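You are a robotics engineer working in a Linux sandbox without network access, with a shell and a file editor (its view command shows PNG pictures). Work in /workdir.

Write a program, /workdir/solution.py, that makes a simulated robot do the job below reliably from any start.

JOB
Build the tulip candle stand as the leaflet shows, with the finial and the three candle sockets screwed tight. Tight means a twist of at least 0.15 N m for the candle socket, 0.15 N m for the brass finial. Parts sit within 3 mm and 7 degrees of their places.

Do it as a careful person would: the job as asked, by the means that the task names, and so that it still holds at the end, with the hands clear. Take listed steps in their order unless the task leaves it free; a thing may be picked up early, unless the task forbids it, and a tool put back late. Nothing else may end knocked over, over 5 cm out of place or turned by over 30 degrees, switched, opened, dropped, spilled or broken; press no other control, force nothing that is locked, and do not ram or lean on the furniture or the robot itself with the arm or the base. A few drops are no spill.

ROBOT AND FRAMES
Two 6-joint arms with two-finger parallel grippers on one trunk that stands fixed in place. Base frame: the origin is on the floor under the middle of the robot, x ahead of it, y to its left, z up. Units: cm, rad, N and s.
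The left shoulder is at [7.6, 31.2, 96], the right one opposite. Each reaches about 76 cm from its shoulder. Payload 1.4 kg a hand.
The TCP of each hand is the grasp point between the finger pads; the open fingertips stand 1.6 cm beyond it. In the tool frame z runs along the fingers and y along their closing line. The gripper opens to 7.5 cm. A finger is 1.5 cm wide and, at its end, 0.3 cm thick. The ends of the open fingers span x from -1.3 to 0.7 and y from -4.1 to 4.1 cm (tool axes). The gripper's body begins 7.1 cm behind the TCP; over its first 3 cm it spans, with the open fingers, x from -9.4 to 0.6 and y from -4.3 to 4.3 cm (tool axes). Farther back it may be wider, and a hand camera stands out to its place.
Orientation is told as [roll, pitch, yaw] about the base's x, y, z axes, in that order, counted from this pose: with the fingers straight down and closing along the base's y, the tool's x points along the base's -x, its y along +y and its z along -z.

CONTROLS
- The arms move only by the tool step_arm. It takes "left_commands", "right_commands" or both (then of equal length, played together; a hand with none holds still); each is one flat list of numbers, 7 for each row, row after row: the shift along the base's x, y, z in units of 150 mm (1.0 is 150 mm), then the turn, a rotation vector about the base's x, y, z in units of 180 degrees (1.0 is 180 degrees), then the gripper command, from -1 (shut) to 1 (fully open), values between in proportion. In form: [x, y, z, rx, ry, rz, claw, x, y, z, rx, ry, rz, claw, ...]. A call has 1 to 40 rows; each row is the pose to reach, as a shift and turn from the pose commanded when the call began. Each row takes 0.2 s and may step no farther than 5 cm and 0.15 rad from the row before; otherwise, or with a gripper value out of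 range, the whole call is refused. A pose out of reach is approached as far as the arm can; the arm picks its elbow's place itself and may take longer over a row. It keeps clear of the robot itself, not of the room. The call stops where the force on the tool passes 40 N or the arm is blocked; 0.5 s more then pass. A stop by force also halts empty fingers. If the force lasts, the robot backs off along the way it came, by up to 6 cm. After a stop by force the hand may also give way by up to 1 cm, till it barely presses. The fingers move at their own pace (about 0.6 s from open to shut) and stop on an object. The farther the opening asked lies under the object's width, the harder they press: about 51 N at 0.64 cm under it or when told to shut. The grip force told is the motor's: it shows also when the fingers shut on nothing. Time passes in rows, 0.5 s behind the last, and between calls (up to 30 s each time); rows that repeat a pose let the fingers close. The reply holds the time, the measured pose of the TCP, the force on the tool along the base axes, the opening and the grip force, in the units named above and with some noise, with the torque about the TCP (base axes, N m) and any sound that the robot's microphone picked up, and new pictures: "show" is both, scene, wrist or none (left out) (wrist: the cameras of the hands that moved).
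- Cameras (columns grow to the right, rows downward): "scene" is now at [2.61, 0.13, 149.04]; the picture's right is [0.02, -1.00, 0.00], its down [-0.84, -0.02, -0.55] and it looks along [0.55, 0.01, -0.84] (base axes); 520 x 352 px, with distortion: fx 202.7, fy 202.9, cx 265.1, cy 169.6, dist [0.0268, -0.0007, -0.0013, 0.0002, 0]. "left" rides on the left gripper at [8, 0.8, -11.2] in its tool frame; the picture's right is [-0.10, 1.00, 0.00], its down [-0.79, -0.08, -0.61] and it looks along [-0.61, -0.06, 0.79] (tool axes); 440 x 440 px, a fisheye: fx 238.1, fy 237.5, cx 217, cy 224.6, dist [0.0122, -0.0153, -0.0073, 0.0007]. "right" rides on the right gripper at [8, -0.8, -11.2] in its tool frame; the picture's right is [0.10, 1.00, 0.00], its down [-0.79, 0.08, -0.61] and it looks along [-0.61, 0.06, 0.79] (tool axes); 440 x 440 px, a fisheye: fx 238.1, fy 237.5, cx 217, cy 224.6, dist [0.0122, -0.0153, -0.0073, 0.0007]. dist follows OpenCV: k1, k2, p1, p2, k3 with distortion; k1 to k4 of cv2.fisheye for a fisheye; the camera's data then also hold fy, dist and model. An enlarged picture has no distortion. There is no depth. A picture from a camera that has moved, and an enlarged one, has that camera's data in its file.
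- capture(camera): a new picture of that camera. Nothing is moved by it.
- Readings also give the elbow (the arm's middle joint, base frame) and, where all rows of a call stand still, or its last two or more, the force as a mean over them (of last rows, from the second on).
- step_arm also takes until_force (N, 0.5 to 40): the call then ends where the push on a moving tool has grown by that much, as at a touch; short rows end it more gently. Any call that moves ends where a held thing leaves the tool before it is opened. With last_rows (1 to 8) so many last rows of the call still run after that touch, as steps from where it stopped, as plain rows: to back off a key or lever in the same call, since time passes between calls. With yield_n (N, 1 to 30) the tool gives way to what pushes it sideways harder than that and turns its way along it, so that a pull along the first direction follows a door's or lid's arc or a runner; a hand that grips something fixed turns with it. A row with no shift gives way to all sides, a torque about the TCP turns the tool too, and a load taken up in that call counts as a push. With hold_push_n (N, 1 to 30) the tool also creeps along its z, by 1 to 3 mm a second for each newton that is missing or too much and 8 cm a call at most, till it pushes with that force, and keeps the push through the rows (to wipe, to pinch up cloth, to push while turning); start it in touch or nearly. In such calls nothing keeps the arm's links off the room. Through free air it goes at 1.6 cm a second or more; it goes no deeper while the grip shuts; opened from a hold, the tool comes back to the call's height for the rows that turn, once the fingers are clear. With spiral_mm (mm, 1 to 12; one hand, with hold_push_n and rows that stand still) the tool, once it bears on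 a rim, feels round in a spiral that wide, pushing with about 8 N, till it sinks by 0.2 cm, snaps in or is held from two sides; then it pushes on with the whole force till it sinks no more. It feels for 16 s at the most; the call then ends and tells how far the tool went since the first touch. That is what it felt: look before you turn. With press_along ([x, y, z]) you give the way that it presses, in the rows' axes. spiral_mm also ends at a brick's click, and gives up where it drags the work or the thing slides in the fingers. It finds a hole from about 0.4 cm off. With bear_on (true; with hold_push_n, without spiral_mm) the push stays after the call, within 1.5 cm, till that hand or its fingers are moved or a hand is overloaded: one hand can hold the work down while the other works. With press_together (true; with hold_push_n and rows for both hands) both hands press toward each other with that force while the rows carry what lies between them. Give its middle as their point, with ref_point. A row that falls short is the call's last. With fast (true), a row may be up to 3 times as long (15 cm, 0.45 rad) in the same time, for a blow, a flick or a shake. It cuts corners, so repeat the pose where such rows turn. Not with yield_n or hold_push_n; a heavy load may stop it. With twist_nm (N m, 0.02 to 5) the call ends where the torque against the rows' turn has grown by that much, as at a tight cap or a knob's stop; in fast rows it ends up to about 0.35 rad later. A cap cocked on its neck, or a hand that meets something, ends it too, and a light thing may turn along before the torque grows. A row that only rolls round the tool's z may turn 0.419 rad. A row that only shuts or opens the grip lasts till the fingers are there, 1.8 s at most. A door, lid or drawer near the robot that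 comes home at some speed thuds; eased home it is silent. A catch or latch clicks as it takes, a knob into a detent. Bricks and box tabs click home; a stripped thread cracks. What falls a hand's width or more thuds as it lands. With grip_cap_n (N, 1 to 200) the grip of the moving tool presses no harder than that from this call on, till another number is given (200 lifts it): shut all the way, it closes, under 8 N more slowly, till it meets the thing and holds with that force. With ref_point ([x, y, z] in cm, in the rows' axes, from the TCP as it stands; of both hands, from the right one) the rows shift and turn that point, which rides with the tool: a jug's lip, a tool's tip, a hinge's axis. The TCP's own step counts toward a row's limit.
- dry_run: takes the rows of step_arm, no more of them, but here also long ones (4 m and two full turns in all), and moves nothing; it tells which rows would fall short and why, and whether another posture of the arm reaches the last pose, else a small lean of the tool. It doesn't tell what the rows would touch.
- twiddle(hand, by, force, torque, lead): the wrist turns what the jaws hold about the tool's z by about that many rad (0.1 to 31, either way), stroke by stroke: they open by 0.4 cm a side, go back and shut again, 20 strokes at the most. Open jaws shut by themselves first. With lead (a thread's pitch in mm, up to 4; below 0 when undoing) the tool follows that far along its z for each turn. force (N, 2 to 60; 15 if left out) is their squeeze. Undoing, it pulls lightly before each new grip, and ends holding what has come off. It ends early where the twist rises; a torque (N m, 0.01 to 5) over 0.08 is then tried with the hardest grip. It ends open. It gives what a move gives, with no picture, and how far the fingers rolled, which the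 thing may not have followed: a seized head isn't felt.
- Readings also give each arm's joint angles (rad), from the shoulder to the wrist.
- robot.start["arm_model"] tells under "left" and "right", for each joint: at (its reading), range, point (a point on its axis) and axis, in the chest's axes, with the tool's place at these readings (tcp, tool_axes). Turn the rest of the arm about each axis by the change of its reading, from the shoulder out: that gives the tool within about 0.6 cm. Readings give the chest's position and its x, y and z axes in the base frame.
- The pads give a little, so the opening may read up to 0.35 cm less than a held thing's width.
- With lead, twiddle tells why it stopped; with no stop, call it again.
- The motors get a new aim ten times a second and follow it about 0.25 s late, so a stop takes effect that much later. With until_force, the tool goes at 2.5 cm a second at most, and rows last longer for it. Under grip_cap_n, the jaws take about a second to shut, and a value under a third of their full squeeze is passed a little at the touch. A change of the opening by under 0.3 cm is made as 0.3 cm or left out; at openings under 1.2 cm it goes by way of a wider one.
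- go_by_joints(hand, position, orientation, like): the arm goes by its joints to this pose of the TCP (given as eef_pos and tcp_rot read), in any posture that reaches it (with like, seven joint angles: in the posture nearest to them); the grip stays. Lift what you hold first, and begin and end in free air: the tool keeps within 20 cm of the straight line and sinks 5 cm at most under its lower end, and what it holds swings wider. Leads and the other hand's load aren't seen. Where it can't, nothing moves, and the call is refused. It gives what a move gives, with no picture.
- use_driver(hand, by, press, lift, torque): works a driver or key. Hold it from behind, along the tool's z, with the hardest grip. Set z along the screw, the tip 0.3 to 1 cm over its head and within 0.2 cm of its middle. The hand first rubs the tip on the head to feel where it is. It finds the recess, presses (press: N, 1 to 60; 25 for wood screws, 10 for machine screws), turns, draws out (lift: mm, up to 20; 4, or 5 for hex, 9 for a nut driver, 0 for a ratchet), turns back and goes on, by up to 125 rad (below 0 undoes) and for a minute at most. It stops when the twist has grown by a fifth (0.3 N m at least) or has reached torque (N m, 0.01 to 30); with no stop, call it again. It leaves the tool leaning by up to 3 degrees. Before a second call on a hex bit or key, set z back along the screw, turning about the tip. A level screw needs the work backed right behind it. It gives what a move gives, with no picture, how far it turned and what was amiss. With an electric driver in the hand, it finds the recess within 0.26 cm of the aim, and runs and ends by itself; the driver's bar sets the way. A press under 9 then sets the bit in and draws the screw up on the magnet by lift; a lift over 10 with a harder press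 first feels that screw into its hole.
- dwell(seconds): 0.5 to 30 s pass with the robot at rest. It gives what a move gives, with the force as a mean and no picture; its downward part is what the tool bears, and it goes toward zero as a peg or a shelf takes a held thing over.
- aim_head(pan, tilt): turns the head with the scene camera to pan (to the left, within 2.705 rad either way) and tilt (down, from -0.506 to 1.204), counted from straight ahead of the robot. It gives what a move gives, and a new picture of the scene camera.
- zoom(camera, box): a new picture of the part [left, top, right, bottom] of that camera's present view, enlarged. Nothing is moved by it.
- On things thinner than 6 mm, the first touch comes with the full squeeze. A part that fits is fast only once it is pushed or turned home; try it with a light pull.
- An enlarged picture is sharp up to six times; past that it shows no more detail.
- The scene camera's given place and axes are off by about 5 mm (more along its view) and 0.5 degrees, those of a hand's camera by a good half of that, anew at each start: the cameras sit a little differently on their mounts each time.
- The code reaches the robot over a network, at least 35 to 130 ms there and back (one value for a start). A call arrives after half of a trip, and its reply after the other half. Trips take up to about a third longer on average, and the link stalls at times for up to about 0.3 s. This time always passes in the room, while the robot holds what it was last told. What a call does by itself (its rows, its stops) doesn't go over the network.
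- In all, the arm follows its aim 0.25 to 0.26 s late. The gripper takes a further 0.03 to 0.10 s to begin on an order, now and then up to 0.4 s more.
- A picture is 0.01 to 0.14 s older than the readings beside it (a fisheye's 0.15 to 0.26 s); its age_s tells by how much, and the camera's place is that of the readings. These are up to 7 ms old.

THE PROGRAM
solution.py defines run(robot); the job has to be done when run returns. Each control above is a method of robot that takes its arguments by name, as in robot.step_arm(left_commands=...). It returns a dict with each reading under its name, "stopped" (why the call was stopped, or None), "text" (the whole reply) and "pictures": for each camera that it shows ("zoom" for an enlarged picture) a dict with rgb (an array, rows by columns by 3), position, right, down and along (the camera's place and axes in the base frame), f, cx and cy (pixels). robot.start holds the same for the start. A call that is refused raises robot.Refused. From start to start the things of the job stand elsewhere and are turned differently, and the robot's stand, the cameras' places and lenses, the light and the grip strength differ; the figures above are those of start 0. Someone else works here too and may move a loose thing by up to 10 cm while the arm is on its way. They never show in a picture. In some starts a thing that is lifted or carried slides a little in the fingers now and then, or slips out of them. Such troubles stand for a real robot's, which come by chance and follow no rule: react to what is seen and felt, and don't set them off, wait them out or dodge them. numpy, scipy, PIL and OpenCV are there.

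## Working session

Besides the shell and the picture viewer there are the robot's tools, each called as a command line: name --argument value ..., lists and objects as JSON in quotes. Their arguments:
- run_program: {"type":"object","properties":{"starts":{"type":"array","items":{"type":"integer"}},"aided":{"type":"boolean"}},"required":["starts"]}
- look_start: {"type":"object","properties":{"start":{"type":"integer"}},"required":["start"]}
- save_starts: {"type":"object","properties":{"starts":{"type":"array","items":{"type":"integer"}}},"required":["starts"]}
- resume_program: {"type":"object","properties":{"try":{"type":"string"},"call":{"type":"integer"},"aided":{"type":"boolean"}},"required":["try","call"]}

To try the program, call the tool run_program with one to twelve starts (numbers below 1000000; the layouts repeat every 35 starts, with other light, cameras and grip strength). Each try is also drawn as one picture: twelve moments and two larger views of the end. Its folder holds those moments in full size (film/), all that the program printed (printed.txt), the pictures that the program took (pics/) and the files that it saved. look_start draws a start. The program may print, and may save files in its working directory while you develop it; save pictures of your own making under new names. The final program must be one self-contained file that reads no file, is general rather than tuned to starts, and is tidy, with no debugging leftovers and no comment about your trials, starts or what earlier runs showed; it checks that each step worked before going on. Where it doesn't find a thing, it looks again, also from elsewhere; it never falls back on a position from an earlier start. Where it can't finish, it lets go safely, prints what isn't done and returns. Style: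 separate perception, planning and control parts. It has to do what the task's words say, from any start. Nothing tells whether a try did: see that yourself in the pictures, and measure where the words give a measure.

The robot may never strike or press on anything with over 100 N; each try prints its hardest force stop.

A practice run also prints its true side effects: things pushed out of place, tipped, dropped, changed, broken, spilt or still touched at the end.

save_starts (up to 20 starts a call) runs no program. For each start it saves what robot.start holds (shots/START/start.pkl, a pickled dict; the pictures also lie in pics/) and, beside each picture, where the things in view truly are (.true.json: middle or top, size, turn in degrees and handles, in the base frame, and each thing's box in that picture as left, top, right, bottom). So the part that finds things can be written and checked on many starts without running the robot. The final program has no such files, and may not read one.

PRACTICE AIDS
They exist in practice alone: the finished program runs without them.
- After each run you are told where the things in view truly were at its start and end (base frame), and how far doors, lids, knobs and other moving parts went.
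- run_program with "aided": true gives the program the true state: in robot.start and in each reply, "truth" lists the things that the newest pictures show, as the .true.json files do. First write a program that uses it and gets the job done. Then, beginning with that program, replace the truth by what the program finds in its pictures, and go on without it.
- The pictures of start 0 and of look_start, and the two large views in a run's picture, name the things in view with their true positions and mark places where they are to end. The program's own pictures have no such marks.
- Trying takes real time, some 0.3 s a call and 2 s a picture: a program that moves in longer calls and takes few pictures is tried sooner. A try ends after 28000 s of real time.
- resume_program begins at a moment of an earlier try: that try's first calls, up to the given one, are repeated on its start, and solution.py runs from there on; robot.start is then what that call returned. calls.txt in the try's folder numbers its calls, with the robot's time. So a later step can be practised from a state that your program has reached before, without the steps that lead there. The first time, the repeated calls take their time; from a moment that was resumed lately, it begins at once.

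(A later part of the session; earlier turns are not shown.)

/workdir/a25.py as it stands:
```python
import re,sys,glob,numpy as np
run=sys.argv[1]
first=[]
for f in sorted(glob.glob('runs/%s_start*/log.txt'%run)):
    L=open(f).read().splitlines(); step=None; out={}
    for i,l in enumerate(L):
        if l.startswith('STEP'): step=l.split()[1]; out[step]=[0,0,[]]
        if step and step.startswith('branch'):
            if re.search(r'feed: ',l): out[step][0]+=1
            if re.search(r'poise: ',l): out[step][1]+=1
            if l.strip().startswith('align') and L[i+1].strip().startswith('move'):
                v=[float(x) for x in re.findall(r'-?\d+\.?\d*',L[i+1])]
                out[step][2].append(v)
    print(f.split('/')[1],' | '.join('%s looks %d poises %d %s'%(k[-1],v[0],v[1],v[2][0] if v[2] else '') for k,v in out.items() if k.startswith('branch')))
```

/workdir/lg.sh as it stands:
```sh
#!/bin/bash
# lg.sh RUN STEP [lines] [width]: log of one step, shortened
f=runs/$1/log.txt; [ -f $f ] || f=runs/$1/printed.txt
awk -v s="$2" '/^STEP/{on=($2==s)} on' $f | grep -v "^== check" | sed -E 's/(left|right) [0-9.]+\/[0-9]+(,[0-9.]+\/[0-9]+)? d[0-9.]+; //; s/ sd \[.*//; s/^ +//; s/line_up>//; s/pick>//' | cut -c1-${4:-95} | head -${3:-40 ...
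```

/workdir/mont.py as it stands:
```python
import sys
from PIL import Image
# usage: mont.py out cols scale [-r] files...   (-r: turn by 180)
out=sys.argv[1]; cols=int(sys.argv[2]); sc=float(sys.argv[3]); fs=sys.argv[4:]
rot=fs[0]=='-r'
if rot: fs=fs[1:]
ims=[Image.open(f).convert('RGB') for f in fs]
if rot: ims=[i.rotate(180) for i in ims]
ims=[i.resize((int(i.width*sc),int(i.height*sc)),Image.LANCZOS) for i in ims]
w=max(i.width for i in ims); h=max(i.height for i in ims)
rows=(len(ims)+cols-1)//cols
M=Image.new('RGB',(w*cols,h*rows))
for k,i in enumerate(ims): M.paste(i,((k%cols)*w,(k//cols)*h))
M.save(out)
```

run_program --starts '[107,108,111,112,113,114,115,117,118,120,121,122]' --aided true

```text
start 107: the program ran to its end; ended at 2156 s after 1027 calls; force stops 0; side effects: none; picture: runs/024_start107/film.png
truly, at the start (base frame, cm): candle stand foot middle [55.0, -0.5, 81.9], turned -97.0 degrees; wax pan middle [40.6, -26.4, 75.1], turned -90.0 degrees; short candle middle [41.7, 22.5, 77.7], turned -89.0 degrees; red tulip glass middle [40.6, -35.7, 79.1], turned -90.0 degrees; brass branch middle [58.7, 31.8, 77.0], turned -89.0 degrees; brass branch middle [50.1, 31.7, 77.0], turned -89.0 degrees; wax pan middle [49.2, -26.4, 75.1], turned -90.0 degrees; short candle middle [50.2, 22.6, 77.7], turned -89.0 degrees; red tulip glass middle [57.8, -35.6, 79.1], turned -90.0 degrees; red tulip glass middle [49.2, -35.7, 79.1], turned -90.0 degrees; wax pan middle [57.8, -26.3, 75.1], turned -90.0 degrees; short candle middle [58.8, 22.8, 77.7], turned -89.0 degrees; brass branch middle [41.5, 31.6, 77.0], turned -89.0 degrees; locking disc middle [53.3, 16.2, 75.1], turned -89.0 degrees; candle socket middle [40.5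, -18.7, 75.9], turned -90.0 degrees; candle socket middle [49.1, -18.7, 75.9], turned -90.0 degrees
truly, at the end (base frame, cm): candle stand foot middle [44.4, -4.8, 81.9], turned -120.0 degrees; wax pan middle [44.9, 3.5, 88.6], turned -73.0 degrees; short candle middle [51.3, -9.4, 92.7], turned -158.0 degrees; red tulip glass middle [44.9, 3.7, 92.8], turned -8.0 degrees; brass branch middle [44.6, 0.4, 86.9], turned 86.0 degrees; brass branch middle [39.7, -7.2, 86.9], turned -154.0 degrees; wax pan middle [51.4, -9.5, 88.6], turned -78.0 degrees; short candle middle [36.9, -8.5, 92.7], turned -129.0 degrees; red tulip glass middle [36.9, -8.4, 92.8], turned -40.0 degrees; red tulip glass middle [51.5, -9.3, 92.8], turned -50.0 degrees; wax pan middle [36.9, -8.4, 88.6], turned -68.0 degrees; short candle middle [44.9, 3.5, 92.7], turned -108.0 degrees; brass branch middle [48.8, -7.6, 86.9], turned -34.0 degrees; locking disc middle [44.4, -4.8, 88.1], turned -120.0 degrees; brass finial middle [44.4, -4.8, 90.8], turned -94.0 degrees; tulip glass tray middle [52.2, -27.8, 74.7], turned -90.0 degrees
The candle stand is built.
clock 2155.9

start 108: the program ran to its end; ended at 2274 s after 1027 calls; force stops 0; side effects: none; picture: runs/024_start108/film.png
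truly, at the start (base frame, cm): candle stand foot middle [51.6, 6.4, 81.9], turned -104.0 degrees; wax pan middle [38.1, -22.5, 75.1], turned -91.0 degrees; short candle middle [37.8, 30.1, 77.7], turned -86.0 degrees; red tulip glass middle [38.0, -31.8, 79.1], turned -91.0 degrees; brass branch middle [54.3, 40.3, 77.0], turned -86.0 degrees; brass branch middle [45.8, 39.7, 77.0], turned -86.0 degrees; wax pan middle [46.7, -22.6, 75.1], turned -91.0 degrees; short candle middle [46.3, 30.7, 77.7], turned -86.0 degrees; red tulip glass middle [55.2, -32.0, 79.1], turned -91.0 degrees; red tulip glass middle [46.6, -31.9, 79.1], turned -91.0 degrees; wax pan middle [55.3, -22.7, 75.1], turned -91.0 degrees; short candle middle [54.9, 31.2, 77.7], turned -86.0 degrees; brass branch middle [37.2, 39.1, 77.0], turned -86.0 degrees; locking disc middle [49.8, 24.4, 75.1], turned -86.0 degrees; candle socket middle [38.2, -14.8, 75.9], turned -91.0 degrees; candle socket middle [46.8, -14.9, 75.9], turned -91.0 degrees
truly, at the end (base frame, cm): candle stand foot middle [39.7, -0.6, 81.9], turned -113.0 degrees; wax pan middle [39.0, 7.8, 88.6], turned -49.0 degrees; short candle middle [47.3, -4.2, 92.7], turned -85.0 degrees; red tulip glass middle [39.0, 7.9, 92.8], turned -71.0 degrees; brass branch middle [39.2, 4.6, 86.9], turned 94.0 degrees; brass branch middle [35.4, -3.6, 86.9], turned -146.0 degrees; wax pan middle [47.2, -4.2, 88.6], turned -83.0 degrees; short candle middle [32.8, -5.4, 92.7], turned -136.0 degrees; red tulip glass middle [32.8, -5.4, 92.8], turned -50.0 degrees; red tulip glass middle [47.1, -4.1, 92.8], turned -60.0 degrees; wax pan middle [32.7, -5.4, 88.6], turned -23.0 degrees; short candle middle [39.0, 7.8, 92.7], turned -114.0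 degrees; brass branch middle [44.4, -2.8, 86.9], turned -26.0 degrees; locking disc middle [39.7, -0.6, 88.1], turned -128.0 degrees; brass finial middle [39.6, -0.6, 90.8], turned -118.0 degrees; brass branch tray middle [49.2, 33.4, 75.2], turned -86.0 degrees
The candle stand is built.
clock 2273.3

start 111: the program ran to its end; ended at 2347 s after 1093 calls; force stops 0; side effects: none; picture: runs/024_start111/film.png
truly, at the start (base frame, cm): candle stand foot middle [52.5, 16.7, 81.9], turned -70.0 degrees; wax pan middle [40.9, -15.9, 75.1], turned -89.0 degrees; short candle middle [41.5, 40.9, 77.7], turned -94.0 degrees; red tulip glass middle [41.0, -25.2, 79.1], turned -89.0 degrees; brass branch middle [59.3, 48.8, 77.0], turned -94.0 degrees; brass branch middle [50.7, 49.4, 77.0], turned -94.0 degrees; wax pan middle [49.5, -15.7, 75.1], turned -89.0 degrees; short candle middle [50.1, 40.3, 77.7], turned -94.0 degrees; red tulip glass middle [58.2, -24.9, 79.1], turned -89.0 degrees; red tulip glass middle [49.6, -25.0, 79.1], turned -89.0 degrees; wax pan middle [58.1, -15.6, 75.1], turned -89.0 degrees; short candle middle [58.7, 39.8, 77.7], turned -94.0 degrees; brass branch middle [42.1, 49.9, 77.0], turned -94.0 degrees; locking disc middle [52.7, 33.6, 75.1], turned -94.0 degrees; candle socket middle [40.8, -8.2, 75.9], turned -89.0 degrees; candle socket middle [49.4, -8.0, 75.9], turned -89.0 degrees
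truly, at the end (base frame, cm): candle stand foot middle [43.0, 8.2, 81.9], turned -104.0 degrees; wax pan middle [51.0, 5.7, 88.6], turned -78.0 degrees; short candle middle [51.0, 5.8, 92.7], turned -142.0 degrees; red tulip glass middle [41.1, 16.4, 92.8], turned -6.0 degrees; brass branch middle [41.7, 13.3, 86.9], turned 103.0 degrees; brass branch middle [39.1, 4.6, 86.9], turned -137.0 degrees; wax pan middle [41.0, 16.4, 88.6], turned -55.0 degrees; short candle middle [36.9, 2.5, 92.7], turned -142.0 degrees; red tulip glass middle [36.8, 2.4, 92.8], turned -38.0 degrees; red tulip glass middle [51.1, 5.8, 92.8], turned -57.0 degrees; wax pan middle [36.9, 2.4, 88.6], turned -63.0 degrees; short candle middle [41.0, 16.3, 92.7], turned -123.0 degrees; brass branch middle [48.0, 6.7, 86.9], turned -17.0 degrees; locking disc middle [43.0, 8.1, 88.1], turned 137.0 degrees; brass finial middle [42.9, 8.2, 90.8], turned -142.0 degrees; brass branch tray middle [53.3, 42.6, 75.2], turned -94.0 degrees
place_foot Trouble: stopped in row 13 (right hand): the arm was blocked; the commanded pose is now the measured
disc1 Trouble: the locking disc is not where it was
The candle stand is built.
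clock 2347.3

start 112: the program ran to its end; ended at 1030 s after 465 calls; force stops 0; side effects: none; picture: runs/024_start112/film.png
truly, at the start (base frame, cm): candle stand foot middle [41.4, -2.8, 81.9], turned -90.0 degrees; wax pan middle [26.8, -30.3, 75.1], turned -86.0 degrees; short candle middle [26.9, 23.6, 77.7], turned -85.0 degrees; red tulip glass middle [27.4, -39.6, 79.1], turned -86.0 degrees; brass branch middle [43.3, 34.0, 77.0], turned -85.0 degrees; brass branch middle [34.7, 33.3, 77.0], turned -85.0 degrees; wax pan middle [35.4, -29.7, 75.1], turned -86.0 degrees; short candle middle [35.5, 24.3, 77.7], turned -85.0 degrees; red tulip glass middle [44.5, -38.5, 79.1], turned -86.0 degrees; red tulip glass middle [36.0, -39.0, 79.1], turned -86.0 degrees; wax pan middle [43.9, -29.2, 75.1], turned -86.0 degrees; short candle middle [44.0, 25.0, 77.7], turned -85.0 degrees; brass branch middle [26.2, 32.6, 77.0], turned -85.0 degrees; locking disc middle [39.0, 18.1, 75.1], turned -85.0 degrees; candle socket middle [26.3, -22.6, 75.9], turned -86.0 degrees; candle socket middle [34.9, -22.1, 75.9], turned -86.0 degrees
truly, at the end (base frame, cm): candle stand foot middle [28.9, -3.8, 81.9], turned -138.0 degrees; wax pan middle [26.8, -30.3, 75.1], turned -86.0 degrees; short candle middle [26.9, 23.6, 77.7], turned -85.0 degrees; red tulip glass middle [27.4, -39.6, 79.1], turned -86.0 degrees; brass branch middle [30.4, 1.3, 86.9], turned 73.0 degrees; brass branch middle [23.7, -4.7, 86.9], turned -169.0 degrees; wax pan middle [31.4, 4.2, 88.6], turned 2.0 degrees; short candle middle [35.5, 24.3, 77.7], turned -85.0 degrees; red tulip glass middle [44.5, -38.5, 79.1], turned -86.0 degrees; red tulip glass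 middle [36.0, -39.0, 79.1], turned -86.0 degrees; wax pan middle [34.4, -10.0, 88.6], turned -66.0 degrees; short candle middle [44.0, 25.0, 77.7], turned -85.0 degrees; brass branch middle [32.3, -7.6, 86.9], turned -49.0 degrees; locking disc middle [28.9, -3.7, 88.1], turned -87.0 degrees; candle socket middle [26.3, -22.6, 75.9], turned -86.0 degrees; candle socket middle [34.9, -22.1, 75.9], turned -86.0 degrees
pan3 Trouble: no arm can take a wax pan to its place
pan3 Trouble: no arm can take a wax pan to its place
pan3 Trouble: no arm can take a wax pan to its place
pan3 Trouble: no arm can take a wax pan to its place
pan3 Trouble: no arm can take a wax pan to its place
pan3 Trouble: no arm can take a wax pan to its place
pan3 Trouble: no arm can take a wax pan to its place
pan3 Trouble: no arm can take a wax pan to its place
pan3 Giving up: no attempt worked
Not done: 1 x wax pan, 3 x candle socket, 3 x candle, 3 x glass
clock 953.5

start 113: the program ran to its end; ended at 1266 s after 412 calls; force stops 0; side effects: none; picture: runs/024_start113/film.png
truly, at the start (base frame, cm): candle stand foot middle [52.0, 0.2, 81.9], turned -63.0 degrees; wax pan middle [41.5, -26.6, 75.1], turned -90.0 degrees; short candle middle [43.3, 25.7, 77.7], turned -90.0 degrees; red tulip glass middle [41.5, -35.9, 79.1], turned -90.0 degrees; brass branch middle [60.5, 34.7, 77.0], turned -90.0 degrees; brass branch middle [51.9, 34.7, 77.0], turned -90.0 degrees; wax pan middle [50.1, -26.6, 75.1], turned -90.0 degrees; short candle middle [51.9, 25.7, 77.7], turned -90.0 degrees; red tulip glass middle [58.7, -35.9, 79.1], turned -90.0 degrees; red tulip glass middle [50.1, -35.9, 79.1], turned -90.0 degrees; wax pan middle [58.7, -26.6, 75.1],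 turned -90.0 degrees; short candle middle [60.5, 25.7, 77.7], turned -90.0 degrees; brass branch middle [43.3, 34.7, 77.0], turned -90.0 degrees; locking disc middle [54.9, 19.2, 75.1], turned -90.0 degrees; candle socket middle [41.6, -18.9, 75.9], turned -90.0 degrees; candle socket middle [50.2, -18.9, 75.9], turned -90.0 degrees
truly, at the end (base frame, cm): candle stand foot middle [44.3, -0.2, 81.9], turned -111.0 degrees; wax pan middle [41.5, -26.6, 75.1], turned -90.0 degrees; short candle middle [43.3, 25.6, 77.7], turned -90.0 degrees; red tulip glass middle [41.5, -35.9, 79.1], turned -90.0 degrees; brass branch middle [61.1, 34.8, 77.0], turned -80.0 degrees; brass branch middle [40.2, -3.5, 86.9], turned -141.0 degrees; wax pan middle [50.1, -26.6, 75.1], turned -90.0 degrees; short candle middle [51.9, 25.7, 77.7], turned -90.0 degrees; red tulip glass middle [58.7, -35.9, 79.1], turned -90.0 degrees; red tulip glass middle [50.1, -35.9, 79.1], turned -90.0 degrees; wax pan middle [58.7, -26.6, 75.1], turned -90.0 degrees; short candle middle [60.5, 25.7, 77.7], turned -90.0 degrees; brass branch middle [49.1, -2.1, 86.9], turned -21.0 degrees; locking disc middle [54.9, 19.2, 75.1], turned -90.0 degrees; candle socket middle [41.6, -18.9, 75.9], turned -90.0 degrees; candle socket middle [50.2, -18.9, 75.9], turned -90.0 degrees
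branch3 Trouble: the branch is not where it was
branch3 Trouble: the branch is not where it was
branch3 Trouble: no branch is to be seen
branch3 Trouble: no branch is to be seen
branch3 Trouble: no branch is to be seen
branch3 Trouble: no branch is to be seen
branch3 Trouble: no branch is to be seen
branch3 Trouble: no branch is to be seen
branch3 Giving up: no attempt worked
Not done: 1 x branch, 1 x locking disc, 1 x finial, 3 x wax pan, 3 x candle socket, 3 x candle, 3 x glass
clock 1265.8

start 114: the program ran to its end; ended at 2309 s after 1087 calls; force stops 0; side effects: none; picture: runs/024_start114/film.png
truly, at the start (base frame, cm): candle stand foot middle [49.0, 7.1, 81.9], turned -70.0 degrees; wax pan middle [37.1, -28.1, 75.1], turned -87.0 degrees; short candle middle [37.7, 29.4, 77.7], turned -91.0 degrees; red tulip glass middle [37.6, -37.3, 79.1], turned -87.0 degrees; brass branch middle [55.1, 38.1, 77.0], turned -91.0 degrees; brass branch middle [46.5, 38.2, 77.0], turned -91.0 degrees; wax pan middle [45.7, -27.6, 75.1], turned -87.0 degrees; short candle middle [46.3, 29.2, 77.7], turned -91.0 degrees; red tulip glass middle [54.8, -36.4, 79.1], turned -87.0 degrees; red tulip glass middle [46.2, -36.9, 79.1], turned -87.0 degrees; wax pan middle [54.3, -27.1, 75.1], turned -87.0 degrees; short candle middle [54.9, 29.0, 77.7], turned -91.0 degrees; brass branch middle [37.9, 38.4, 77.0], turned -91.0 degrees; locking disc middle [49.1, 22.6, 75.1], turned -91.0 degrees; candle socket middle [36.7, -20.4, 75.9], turned -87.0 degrees; candle socket middle [45.3, -19.9, 75.9], turned -87.0 degrees
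truly, at the end (base frame, cm): candle stand foot middle [38.8, -3.2, 81.9], turned -104.0 degrees; wax pan middle [46.7, -5.7, 88.6], turned 36.0 degrees; short candle middle [46.8, -5.6, 92.7], turned -172.0 degrees; red tulip glass middle [46.8, -5.6, 92.8], turned -57.0 degrees; brass branch middle [37.5, 2.0, 86.9], turned 102.0 degrees; brass branch middle [34.9, -6.7, 86.9], turned -138.0 degrees; wax pan middle [36.9, 5.1, 88.6], turned -49.0 degrees; short candle middle [32.6, -8.8, 92.7], turned -148.0 degrees; red tulip glass middle [32.7, -8.9, 92.8], turned -35.0 degrees; red tulip glass middle [36.9, 5.1, 92.8], turned -28.0 degrees; wax pan middle [32.6, -8.9, 88.6], turned -57.0 degrees; short candle middle [36.8, 5.0, 92.7], turned -132.0 degrees; brass branch middle [43.8, -4.6, 86.9], turned -18.0 degrees; locking disc middle [38.8, -3.1, 88.1], turned -106.0 degrees; brass finial middle [38.7, -3.1, 90.8], turned -149.0 degrees; brass branch tray middle [49.3, 31.6, 75.2], turned -91.0 degrees
pan1 Trouble: the wax pan is not where it was
The candle stand is built.
clock 2308.5

start 115: the program ran to its end; ended at 2311 s after 1055 calls; force stops 0; side effects: none; picture: runs/024_start115/film.png
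truly, at the start (base frame, cm): candle stand foot middle [55.7, 9.7, 81.9], turned -66.0 degrees; wax pan middle [40.6, -22.9, 75.1], turned -90.0 degrees; short candle middle [41.8, 36.5, 77.7], turned -90.0 degrees; red tulip glass middle [40.6, -32.2, 79.1], turned -90.0 degrees; brass branch middle [59.0, 45.5, 77.0], turned -90.0 degrees; brass branch middle [50.4, 45.5, 77.0], turned -90.0 degrees; wax pan middle [49.2, -22.9, 75.1], turned -90.0 degrees; short candle middle [50.4, 36.5, 77.7], turned -90.0 degrees; red tulip glass middle [57.8, -32.3, 79.1], turned -90.0 degrees; red tulip glass middle [49.2, -32.2, 79.1], turned -90.0 degrees; wax pan middle [57.8, -23.0, 75.1], turned -90.0 degrees; short candle middle [59.0, 36.4, 77.7], turned -90.0 degrees; brass branch middle [41.8, 45.5, 77.0], turned -90.0 degrees; locking disc middle [53.3, 30.0, 75.1], turned -90.0 degrees; candle socket middle [40.7, -15.2, 75.9], turned -90.0 degrees; candle socket middle [49.3, -15.2, 75.9], turned -90.0 degrees
truly, at the end (base frame, cm): candle stand foot middle [43.2, -0.9, 81.9], turned -113.0 degrees; wax pan middle [42.6, 7.5, 88.6], turned -56.0 degrees; short candle middle [50.7, -4.5, 92.7], turned -139.0 degrees; red tulip glass middle [42.6, 7.5, 92.8], turned -81.0 degrees; brass branch middle [42.7, 4.4, 86.9], turned 93.0 degrees; brass branch middle [38.8, -3.8, 86.9], turned -147.0 degrees; wax pan middle [50.7, -4.6, 88.6], turned -81.0 degrees; short candle middle [36.1, -5.5, 92.7], turned -151.0 degrees; red tulip glass middle [36.2, -5.5, 92.8], turned -53.0 degrees; red tulip glass middle [50.7, -4.5, 92.8], turned -60.0 degrees; wax pan middle [36.2, -5.5, 88.6], turned -68.0 degrees; short candle middle [42.5, 7.5, 92.7], turned -130.0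 degrees; brass branch middle [47.8, -3.1, 86.9], turned -27.0 degrees; locking disc middle [43.2, -0.8, 88.1], turned -122.0 degrees; brass finial middle [43.1, -0.9, 90.8], turned -134.0 degrees; brass branch tray middle [53.4, 39.0, 75.2], turned -90.0 degrees
place_foot Trouble: stopped in row 19 (right hand): the arm was blocked; the commanded pose is now the measured
The candle stand is built.
clock 2310.4

start 117: the program ran to its end; ended at 2277 s after 1031 calls; force stops 0; side effects: none; picture: runs/024_start117/film.png
truly, at the start (base frame, cm): candle stand foot middle [49.2, 2.2, 81.9], turned -69.0 degrees; wax pan middle [36.8, -25.9, 75.1], turned -93.0 degrees; short candle middle [37.5, 31.9, 77.7], turned -94.0 degrees; red tulip glass middle [36.2, -35.1, 79.1], turned -93.0 degrees; brass branch middle [55.4, 39.6, 77.0], turned -94.0 degrees; brass branch middle [46.8, 40.2, 77.0], turned -94.0 degrees; wax pan middle [45.3, -26.4, 75.1], turned -93.0 degrees; short candle middle [46.1, 31.2, 77.7], turned -94.0 degrees; red tulip glass middle [53.4, -36.1, 79.1], turned -93.0 degrees; red tulip glass middle [44.8, -35.6, 79.1], turned -93.0 degrees; wax pan middle [53.9, -26.8, 75.1], turned -93.0 degrees; short candle middle [54.7, 30.5, 77.7], turned -94.0 degrees; brass branch middle [38.2, 40.9, 77.0], turned -94.0 degrees; locking disc middle [48.6, 24.5, 75.1], turned -94.0 degrees; candle socket middle [37.2, -18.2, 75.9], turned -93.0 degrees; candle socket middle [45.8, -18.7, 75.9], turned -93.0 degrees
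truly, at the end (base frame, cm): candle stand foot middle [38.7, -3.0, 81.9], turned -110.0 degrees; wax pan middle [46.3, -6.2, 88.6], turned -67.0 degrees; short candle middle [46.4, -6.1, 92.7], turned -94.0 degrees; red tulip glass middle [37.6, 5.4, 92.8], turned -11.0 degrees; brass branch middle [37.9, 2.3, 86.9], turned 96.0 degrees; brass branch middle [34.5, -6.1, 86.9], turned -144.0 degrees; wax pan middle [37.6, 5.5, 88.6], turned -45.0 degrees; short candle middle [31.9, -7.9, 92.7], turned -144.0 degrees; red tulip glass middle [32.0, -7.9, 92.8], turned -43.0 degrees; red tulip glass middle [46.4, -6.2, 92.8], turned -54.0 degrees; wax pan middle [31.9, -7.9, 88.6], turned -58.0 degrees; short candle middle [37.6, 5.4, 92.7], turned -135.0 degrees; brass branch middle [43.5, -4.9, 86.9], turned -23.0 degrees; locking disc middle [38.6, -2.9, 88.1], turned -126.0 degrees; brass finial middle [38.6, -2.9, 90.8], turned -138.0 degrees; brass branch tray middle [49.3, 33.5, 75.2], turned -94.0 degrees
The candle stand is built.
clock 2276.6

start 118: the program ran to its end; ended at 2271 s after 1055 calls; force stops 0; side effects: none; picture: runs/024_start118/film.png
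truly, at the start (base frame, cm): candle stand foot middle [53.3, 14.5, 81.9], turned -74.0 degrees; wax pan middle [41.1, -15.4, 75.1], turned -88.0 degrees; short candle middle [42.3, 40.3, 77.7], turned -87.0 degrees; red tulip glass middle [41.4, -24.7, 79.1], turned -88.0 degrees; brass branch middle [58.9, 50.4, 77.0], turned -87.0 degrees; brass branch middle [50.4, 49.8, 77.0], turned -87.0 degrees; wax pan middle [49.7, -15.1, 75.1], turned -88.0 degrees; short candle middle [50.9, 40.8, 77.7], turned -87.0 degrees; red tulip glass middle [58.6, -24.1, 79.1], turned -88.0 degrees; red tulip glass middle [50.0, -24.4, 79.1], turned -88.0 degrees; wax pan middle [58.3, -14.8, 75.1], turned -88.0 degrees; short candle middle [59.5, 41.3, 77.7], turned -87.0 degrees; brass branch middle [41.8, 49.3, 77.0], turned -87.0 degrees; locking disc middle [54.3, 34.5, 75.1], turned -87.0 degrees; candle socket middle [40.9, -7.7, 75.9], turned -88.0 degrees; candle socket middle [49.5, -7.4, 75.9], turned -88.0 degrees
truly, at the end (base frame, cm): candle stand foot middle [42.9, 7.2, 81.9], turned -101.0 degrees; wax pan middle [50.9, 5.3, 88.6], turned -71.0 degrees; short candle middle [50.9, 5.2, 92.7], turned -136.0 degrees; red tulip glass middle [40.5, 15.3, 92.8], turned -7.0 degrees; brass branch middle [41.3, 12.2, 86.9], turned 105.0 degrees; brass branch middle [39.1, 3.4, 86.9], turned -135.0 degrees; wax pan middle [40.4, 15.3, 88.6], turned -42.0 degrees; short candle middle [36.9, 1.2, 92.7], turned -136.0 degrees; red tulip glass middle [36.9, 1.3, 92.8], turned -50.0 degrees; red tulip glass middle [50.9, 5.3, 92.8], turned -59.0 degrees; wax pan middle [36.9, 1.3, 88.6], turned -65.0 degrees; short candle middle [40.5, 15.2, 92.7], turned -120.0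 degrees; brass branch middle [47.9, 6.0, 86.9], turned -14.0 degrees; locking disc middle [42.8, 7.2, 88.1], turned 143.0 degrees; brass finial middle [42.8, 7.2, 90.8], turned -145.0 degrees; brass branch tray middle [53.7, 43.5, 75.2], turned -87.0 degrees
socket2 Trouble: the candle socket is not where it was
The candle stand is built.
clock 2270.7

start 120: the program ran to its end; ended at 2293 s after 1051 calls; force stops 0; side effects: none; picture: runs/024_start120/film.png
truly, at the start (base frame, cm): candle stand foot middle [53.3, 3.2, 81.9], turned -61.0 degrees; wax pan middle [37.3, -21.1, 75.1], turned -89.0 degrees; short candle middle [37.5, 31.9, 77.7], turned -87.0 degrees; red tulip glass middle [37.4, -30.4, 79.1], turned -89.0 degrees; brass branch middle [54.2, 41.8, 77.0], turned -87.0 degrees; brass branch middle [45.6, 41.3, 77.0], turned -87.0 degrees; wax pan middle [45.9, -21.0, 75.1], turned -89.0 degrees; short candle middle [46.0, 32.3, 77.7], turned -87.0 degrees; red tulip glass middle [54.6, -30.2, 79.1], turned -89.0 degrees; red tulip glass middle [46.0, -30.3, 79.1], turned -89.0 degrees; wax pan middle [54.5, -20.9, 75.1], turned -89.0 degrees; short candle middle [54.6, 32.7, 77.7], turned -87.0 degrees; brass branch middle [37.0, 40.9, 77.0], turned -87.0 degrees; locking disc middle [49.4, 25.9, 75.1], turned -87.0 degrees; candle socket middle [37.2, -13.4, 75.9], turned -89.0 degrees; candle socket middle [45.8, -13.3, 75.9], turned -89.0 degrees
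truly, at the end (base frame, cm): candle stand foot middle [41.2, 0.2, 81.9], turned -111.0 degrees; wax pan middle [39.8, 8.5, 88.6], turned -62.0 degrees; short candle middle [48.8, -3.2, 92.7], turned -176.0 degrees; red tulip glass middle [39.9, 8.5, 92.8], turned -97.0 degrees; brass branch middle [40.3, 5.4, 86.9], turned 98.0 degrees; brass branch middle [36.9, -2.9, 86.9], turned -145.0 degrees; wax pan middle [48.8, -3.2, 88.6], turned -76.0 degrees; short candle middle [34.3, -4.7, 92.7], turned -136.0 degrees; red tulip glass middle [34.3, -4.7, 92.8], turned -51.0 degrees; red tulip glass middle [48.8, -3.1, 92.8], turned -58.0 degrees; wax pan middle [34.4, -4.7, 88.6], turned -65.0 degrees; short candle middle [39.8, 8.4, 92.7], turned -117.0 degrees; brass branch middle [45.9, -1.9, 86.9], turned -25.0 degrees; locking disc middle [41.2, 0.2, 88.1], turned -118.0 degrees; brass finial middle [41.1, 0.2, 90.8], turned -124.0 degrees; brass branch tray middle [48.9, 34.9, 75.2], turned -87.0 degrees
glass1 Trouble: stopped in row 8 (right hand): the held thing left the tool; the commanded pose is now the 
The candle stand is built.
clock 2292.5

start 121: the program ran to its end; ended at 2316 s after 1098 calls; force stops 1, the hardest at 40 N; side effects: none; picture: runs/024_start121/film.png
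truly, at the start (base frame, cm): candle stand foot middle [52.8, 0.0, 81.9], turned -71.0 degrees; wax pan middle [37.3, -24.5, 75.1], turned -94.0 degrees; short candle middle [36.3, 30.9, 77.7], turned -89.0 degrees; red tulip glass middle [36.6, -33.8, 79.1], turned -94.0 degrees; brass branch middle [53.3, 40.4, 77.0], turned -89.0 degrees; brass branch middle [44.7, 40.2, 77.0], turned -89.0 degrees; wax pan middle [45.9, -25.2, 75.1], turned -94.0 degrees; short candle middle [44.9, 31.1, 77.7], turned -89.0 degrees; red tulip glass middle [53.8, -35.1, 79.1], turned -94.0 degrees; red tulip glass middle [45.2, -34.5, 79.1], turned -94.0 degrees; wax pan middle [54.5, -25.8, 75.1], turned -94.0 degrees; short candle middle [53.5, 31.4, 77.7], turned -89.0 degrees; brass branch middle [36.1, 40.0, 77.0], turned -89.0 degrees; locking disc middle [48.1, 24.7, 75.1], turned -89.0 degrees; candle socket middle [37.9, -16.9, 75.9], turned -94.0 degrees; candle socket middle [46.5, -17.5, 75.9], turned -94.0 degrees
truly, at the end (base frame, cm): candle stand foot middle [38.9, -3.7, 81.9], turned -114.0 degrees; wax pan middle [38.4, 4.6, 88.6], turned -47.0 degrees; short candle middle [46.3, -7.5, 92.7], turned -77.0 degrees; red tulip glass middle [38.2, 4.7, 92.8], turned -27.0 degrees; brass branch middle [38.5, 1.5, 86.9], turned 93.0 degrees; brass branch middle [34.5, -6.7, 86.9], turned -146.0 degrees; wax pan middle [46.3, -7.4, 88.6], turned -66.0 degrees; short candle middle [32.0, -8.5, 92.7], turned -138.0 degrees; red tulip glass middle [32.0, -8.4, 92.8], turned -53.0 degrees; red tulip glass middle [46.4, -7.4, 92.8], turned -63.0 degrees; wax pan middle [31.9, -8.4, 88.6], turned -58.0 degrees; short candle middle [38.4, 4.7, 92.7], turned -128.0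 degrees; brass branch middle [43.5, -6.0, 86.9], turned -27.0 degrees; locking disc middle [38.8, -3.8, 88.1], turned -119.0 degrees; brass finial middle [38.8, -3.7, 90.8], turned -132.0 degrees; brass branch tray middle [47.8, 33.7, 75.2], turned -89.0 degrees
socket3 Trouble: stopped in row 9 (right hand): the force on the tool passed its limit at 40 N (the readings
The candle stand is built.
clock 2315.8

start 122: the program ran to its end; ended at 2323 s after 1067 calls; force stops 0; side effects: none; picture: runs/024_start122/film.png
truly, at the start (base frame, cm): candle stand foot middle [42.5, -1.5, 81.9], turned -78.0 degrees; wax pan middle [33.1, -30.1, 75.1], turned -89.0 degrees; short candle middle [31.4, 26.4, 77.7], turned -91.0 degrees; red tulip glass middle [33.3, -39.4, 79.1], turned -89.0 degrees; brass branch middle [48.8, 35.1, 77.0], turned -91.0 degrees; brass branch middle [40.2, 35.3, 77.0], turned -91.0 degrees; wax pan middle [41.7, -30.0, 75.1], turned -89.0 degrees; short candle middle [40.0, 26.2, 77.7], turned -91.0 degrees; red tulip glass middle [50.5, -39.2, 79.1], turned -89.0 degrees; red tulip glass middle [41.9, -39.3, 79.1], turned -89.0 degrees; wax pan middle [50.3, -29.9, 75.1], turned -89.0 degrees; short candle middle [48.6, 26.0, 77.7], turned -91.0 degrees; brass branch middle [31.6, 35.5, 77.0], turned -91.0 degrees; locking disc middle [42.9, 19.7, 75.1], turned -91.0 degrees; candle socket middle [33.0, -22.4, 75.9], turned -89.0 degrees; candle socket middle [41.6, -22.3, 75.9], turned -89.0 degrees
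truly, at the end (base frame, cm): candle stand foot middle [34.9, -3.5, 81.9], turned -114.0 degrees; wax pan middle [34.2, 4.8, 88.6], turned -54.0 degrees; short candle middle [42.3, -7.2, 92.7], turned 151.0 degrees; red tulip glass middle [34.4, 4.9, 92.8], turned 33.0 degrees; brass branch middle [34.4, 1.8, 86.9], turned 93.0 degrees; brass branch middle [30.4, -6.4, 86.9], turned -148.0 degrees; wax pan middle [42.2, -7.2, 88.6], turned -62.0 degrees; short candle middle [27.8, -8.1, 92.7], turned -140.0 degrees; red tulip glass middle [27.9, -8.0, 92.8], turned -31.0 degrees; red tulip glass middle [42.3, -7.2, 92.8], turned -49.0 degrees; wax pan middle [27.8, -8.0, 88.6], turned -53.0 degrees; short candle middle [34.3, 4.9, 92.7], turned -131.0 degrees; brass branch middle [39.5, -5.8, 86.9], turned -28.0 degrees; locking disc middle [34.7, -3.5, 88.1], turned -124.0 degrees; candle socket middle [27.8, -8.1, 89.6], turned -41.0 degrees; brass finial middle [34.8, -3.5, 90.8], turned -178.0 degrees
socket2 Trouble: the candle socket is not where it was
The candle stand is built.
clock 2322.4
```

```bash
cd /workdir; ./lg.sh 024_start113 branch3 70 170; python a25.py 024_start{107,108,111,112,113,114,115,117,118,120,121,122} 2>&1 | cut -c1-200 | tail -20
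```

```text
STEP branch3 clock 292 [45.1  0.6 84.4]
choose_fetch left at [62.7 36.8 74.5] tilt 35 az 59
#57 approach>check_round: branch 0.29/245 d56.7; candle 0.48/180 d50.7
#58 approach: branch 0.03/248 d4.4; candle 0.08/160 d3.9
Trouble: the branch is not where it was
#59 survey>find_stand: foot 0.55/510 d1.5; branch 0.58/241 d1.4; branch 0.53/259 d1.4
#60 survey: glass 0.00/0,0.00/0,0.71/450 d0.4; glass 0.00/0,0.00/0,0.71/452 d0.4; glass 0.00/0,0.00/0,0.71/448 d0.3; branch 0.00/0,0.59/263,0.00/0 d0.6; pan 0.72/236,0.00
survey lost [] foot [45.3 -1.  73.9]
choose_fetch left at [62.4 37.1 74.5] tilt 45 az 70
#61 approach>check_round: branch 0.13/261 d40.1; candle 0.28/175 d35.0; candle 0.25/163 d31.0
#62 approach: branch 0.16/264 d3.3; candle 0.36/148 d2.5
Trouble: the branch is not where it was
#63 survey>find_stand: foot 0.56/510 d0.3; branch 0.58/241 d0.3; branch 0.55/259 d0.3
#64 survey: glass 0.00/0,0.00/0,0.72/450 d0.2; glass 0.00/0,0.00/0,0.72/453 d0.2; glass 0.00/0,0.00/0,0.73/448 d0.1; branch 0.00/0,0.34/263,0.00/0 d2.1; pan 0.69/253,0.00
adopt branch [61.6 37.6 74.9] lean 86 yaw 10 score 0.63
#65 survey: branch 0.00/0,0.39/307,0.00/0 d1.4
survey lost [] foot [45.4 -1.  73.9]
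#66 examine>examine: candle 0.47/180 d11.9; candle 0.50/176 d10.6
#67 examine>examine: branch 0.34/307,0.13/290 d0.0
examined branch REJECTED [64.6 34.9 75.2] lean 86 yaw 13 ([61.1, 34.8, 77.0], 0, -80.0)
adopt branch [ 49.  -10.7  74.3] lean 25 yaw 132 score 0.62
#68 need>search_with: branch 0.77/24 d6.2
#69 examine>examine: foot 0.39/441 d8.6; branch 0.46/274 d7.2; branch 0.39/177 d7.3; socket 0.66/193 d7.3
#70 examine>examine: branch 0.09/176,0.09/227 d0.0
examined branch REJECTED [44.6 -5.5 76.6] lean 24 yaw 122 ([40.2, -3.5, 86.9], 0, -141.0)
adopt branch [35.3 -4.6 73.9] lean 0 yaw -99 score 0.62
#71 need>search_with: branch 0.51/264 d1.1
#72 examine>examine: foot 0.39/561 d3.6; branch 0.38/278 d3.1; branch 0.35/220 d3.0; socket 0.65/187 d3.1
#73 examine>examine: branch 0.08/311,0.05/303 d0.0
examined branch REJECTED [35.5 -5.6 76.3] lean 0 yaw -85 ([40.2, -3.5, 86.9], 0, -141.0)
adopt branch [ 83.6 -15.7  74.3] lean 25 yaw -177 score 0.56
#74 need>search_with: branch 0.27/283 d5.9
#75 examine>examine: right 0.92/168 d0.0
#76 examine>examine: branch 0.19/281,0.07/310 d0.0
examined branch REJECTED [ 79.6 -14.7  76.6] lean 25 yaw 177 ([49.1, -2.1, 86.9], 0, -21.0)
adopt branch [30.4 29.2 73.9] lean 0 yaw 100 score 0.63
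#77 need>search_with: branch 0.37/212 d13.2
#78 examine>examine: candle 0.43/178 d6.5
#79 examine>examine: branch 0.06/320,0.13/305 d0.0
examined branch REJECTED [29.9 31.  76.3] lean 0 yaw 99 ([61.1, 34.8, 77.0], 0, -80.0)
Trouble: no branch is to be seen
#80 survey>find_stand: foot 0.55/514 d0.1; branch 0.58/241 d0.1; branch 0.55/259 d0.1
#81 survey: glass 0.00/0,0.00/0,0.71/450 d0.2; glass 0.00/0,0.00/0,0.72/453 d0.2; glass 0.00/0,0.00/0,0.73/448 d0.2; pan 0.69/253,0.00/0,0.69/372 d0.2; pan 0.59/179,0.00/
adopt branch [64.3 35.9 74.9] lean 25 yaw -117 score 0.56
#82 survey: branch 0.00/0,0.34/264,0.00/0 d1.9
survey lost [] foot [45.4 -1.  73.9]
#83 examine>examine: disc 0.86/187 d3.8; candle 0.44/178 d4.0; candle 0.51/184 d3.7
#84 examine>examine: branch 0.19/330,0.13/333 d0.0
examined branch REJECTED [62.9 33.3 77.2] lean 25 yaw -74 ([61.1, 34.8, 77.0], 0, -80.0)
adopt branch [60.9 36.  74.9] lean 86 yaw 20 score 0.56
#85 need>search_with: branch 0.28/316 d4.8
#86 examine>examine: disc 0.85/190 d5.1; candle 0.48/180 d5.5; candle 0.54/177 d4.9
#87 examine>examine: branch 0.16/307,0.11/320 d0.0
examined branch REJECTED [64.7 33.6 75.2] lean 87 yaw 21 ([61.1, 34.8, 77.0], 0, -80.0)
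adopt branch [ 83.9 -11.1  73.9] lean 0 yaw -160 score 0.69
#88 need>search_with: branch 0.25/248 d27.3
#89 examine>examine: right 0.92/168 d0.0
#90 examine>examine: branch 0.13/296,0.19/257 d0.0
examined branch REJECTED [ 78.4 -14.6  76.3] lean 0 yaw -159 ([49.1, -2.1, 86.9], 0, -21.0)
adopt branch [ 83.5 -17.5  74.3] lean 86 yaw 169 score 0.60
#91 need>search_with: branch 0.33/301 d3.6
#92 examine>examine: right 0.92/168 d0.0
#93 examine>examine: branch 0.12/275,0.05/300 d0.0
examined branch REJECTED [ 80.3 -11.7  76.5] lean 25 yaw 125 ([49.1, -2.1, 86.9], 0, -21.0)
adopt branch [29.5 32.2 73.9] lean 0 yaw -80 score 0.60
#94 need>search_with: branch 0.28/263 d52.5
#95 examine>examine: candle 0.45/178 d3.1
#96 examine>examine: branch 0.15/278,0.07/302 d0.0
examined branch REJECTED [30.3 22.2 76.3] lean 0 yaw 103 ([40.2, -3.5, 86.9], 0, -141.0)
Trouble: no branch is to be seen
```

```bash
cd /workdir; python mont.py v/m.png 3 1.0 runs/024_start113/f0{57,58,61,62,66,67}.jpg; cat a25.py; ./lg.sh 024_start113 branch1 5 170;  ./lg.sh 024_start113 branch2 5 170
```

```text
import re,sys,glob,numpy as np
run=sys.argv[1]
first=[]
for f in sorted(glob.glob('runs/%s_start*/log.txt'%run)):
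    L=open(f).read().splitlines(); step=None; out={}
    for i,l in enumerate(L):
        if l.startswith('STEP'): step=l.split()[1]; out[step]=[0,0,[]]
        if step and step.startswith('branch'):
            if re.search(r'feed: ',l): out[step][0]+=1
            if re.search(r'poise: ',l): out[step][1]+=1
            if l.strip().startswith('align') and L[i+1].strip().startswith('move'):
                v=[float(x) for x in re.findall(r'-?\d+\.?\d*',L[i+1])]
                out[step][2].append(v)
    print(f.split('/')[1],' | '.join('%s looks %d poises %d %s'%(k[-1],v[0],v[1],v[2][0] if v[2] else '') for k,v in out.items() if k.startswith('branch')))
STEP branch1 clock 81 [46.7 -1.7 84.2]
choose_fetch left at [45.1 37.4 74.3] tilt 40 az -80
#13 approach>check_round: branch 0.53/213 d7.6; branch 0.51/261 d5.7; branch 0.51/272 d6.6; finial 0.54/172 d7.2; candle 0.51/164 d6.3; candle 0.52/175 d7.0
#14 approach: branch 0.62/252 d0.9; branch 0.67/196 d0.6; candle 0.58/117 d0.8
#15 approach: branch 0.58/248 d0.5; branch 0.58/132 d0.6; candle 0.65/111 d0.5
STEP branch2 clock 198 [43.8 -2.4 84.3]
choose_fetch left at [54.  37.  74.4] tilt 30 az 0
#37 approach>check_round: branch 0.56/269 d5.1; branch 0.57/265 d4.2; disc 0.83/188 d6.0; candle 0.64/124 d4.4; candle 0.56/176 d6.0; candle 0.62/177 d5.2
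#38 approach: branch 0.61/265 d0.8; branch 0.73/265 d0.8; candle 0.68/99 d0.5
#39 approach: branch 0.44/203 d0.4; branch 0.69/268 d0.4; candle 0.66/34 d0.4
```

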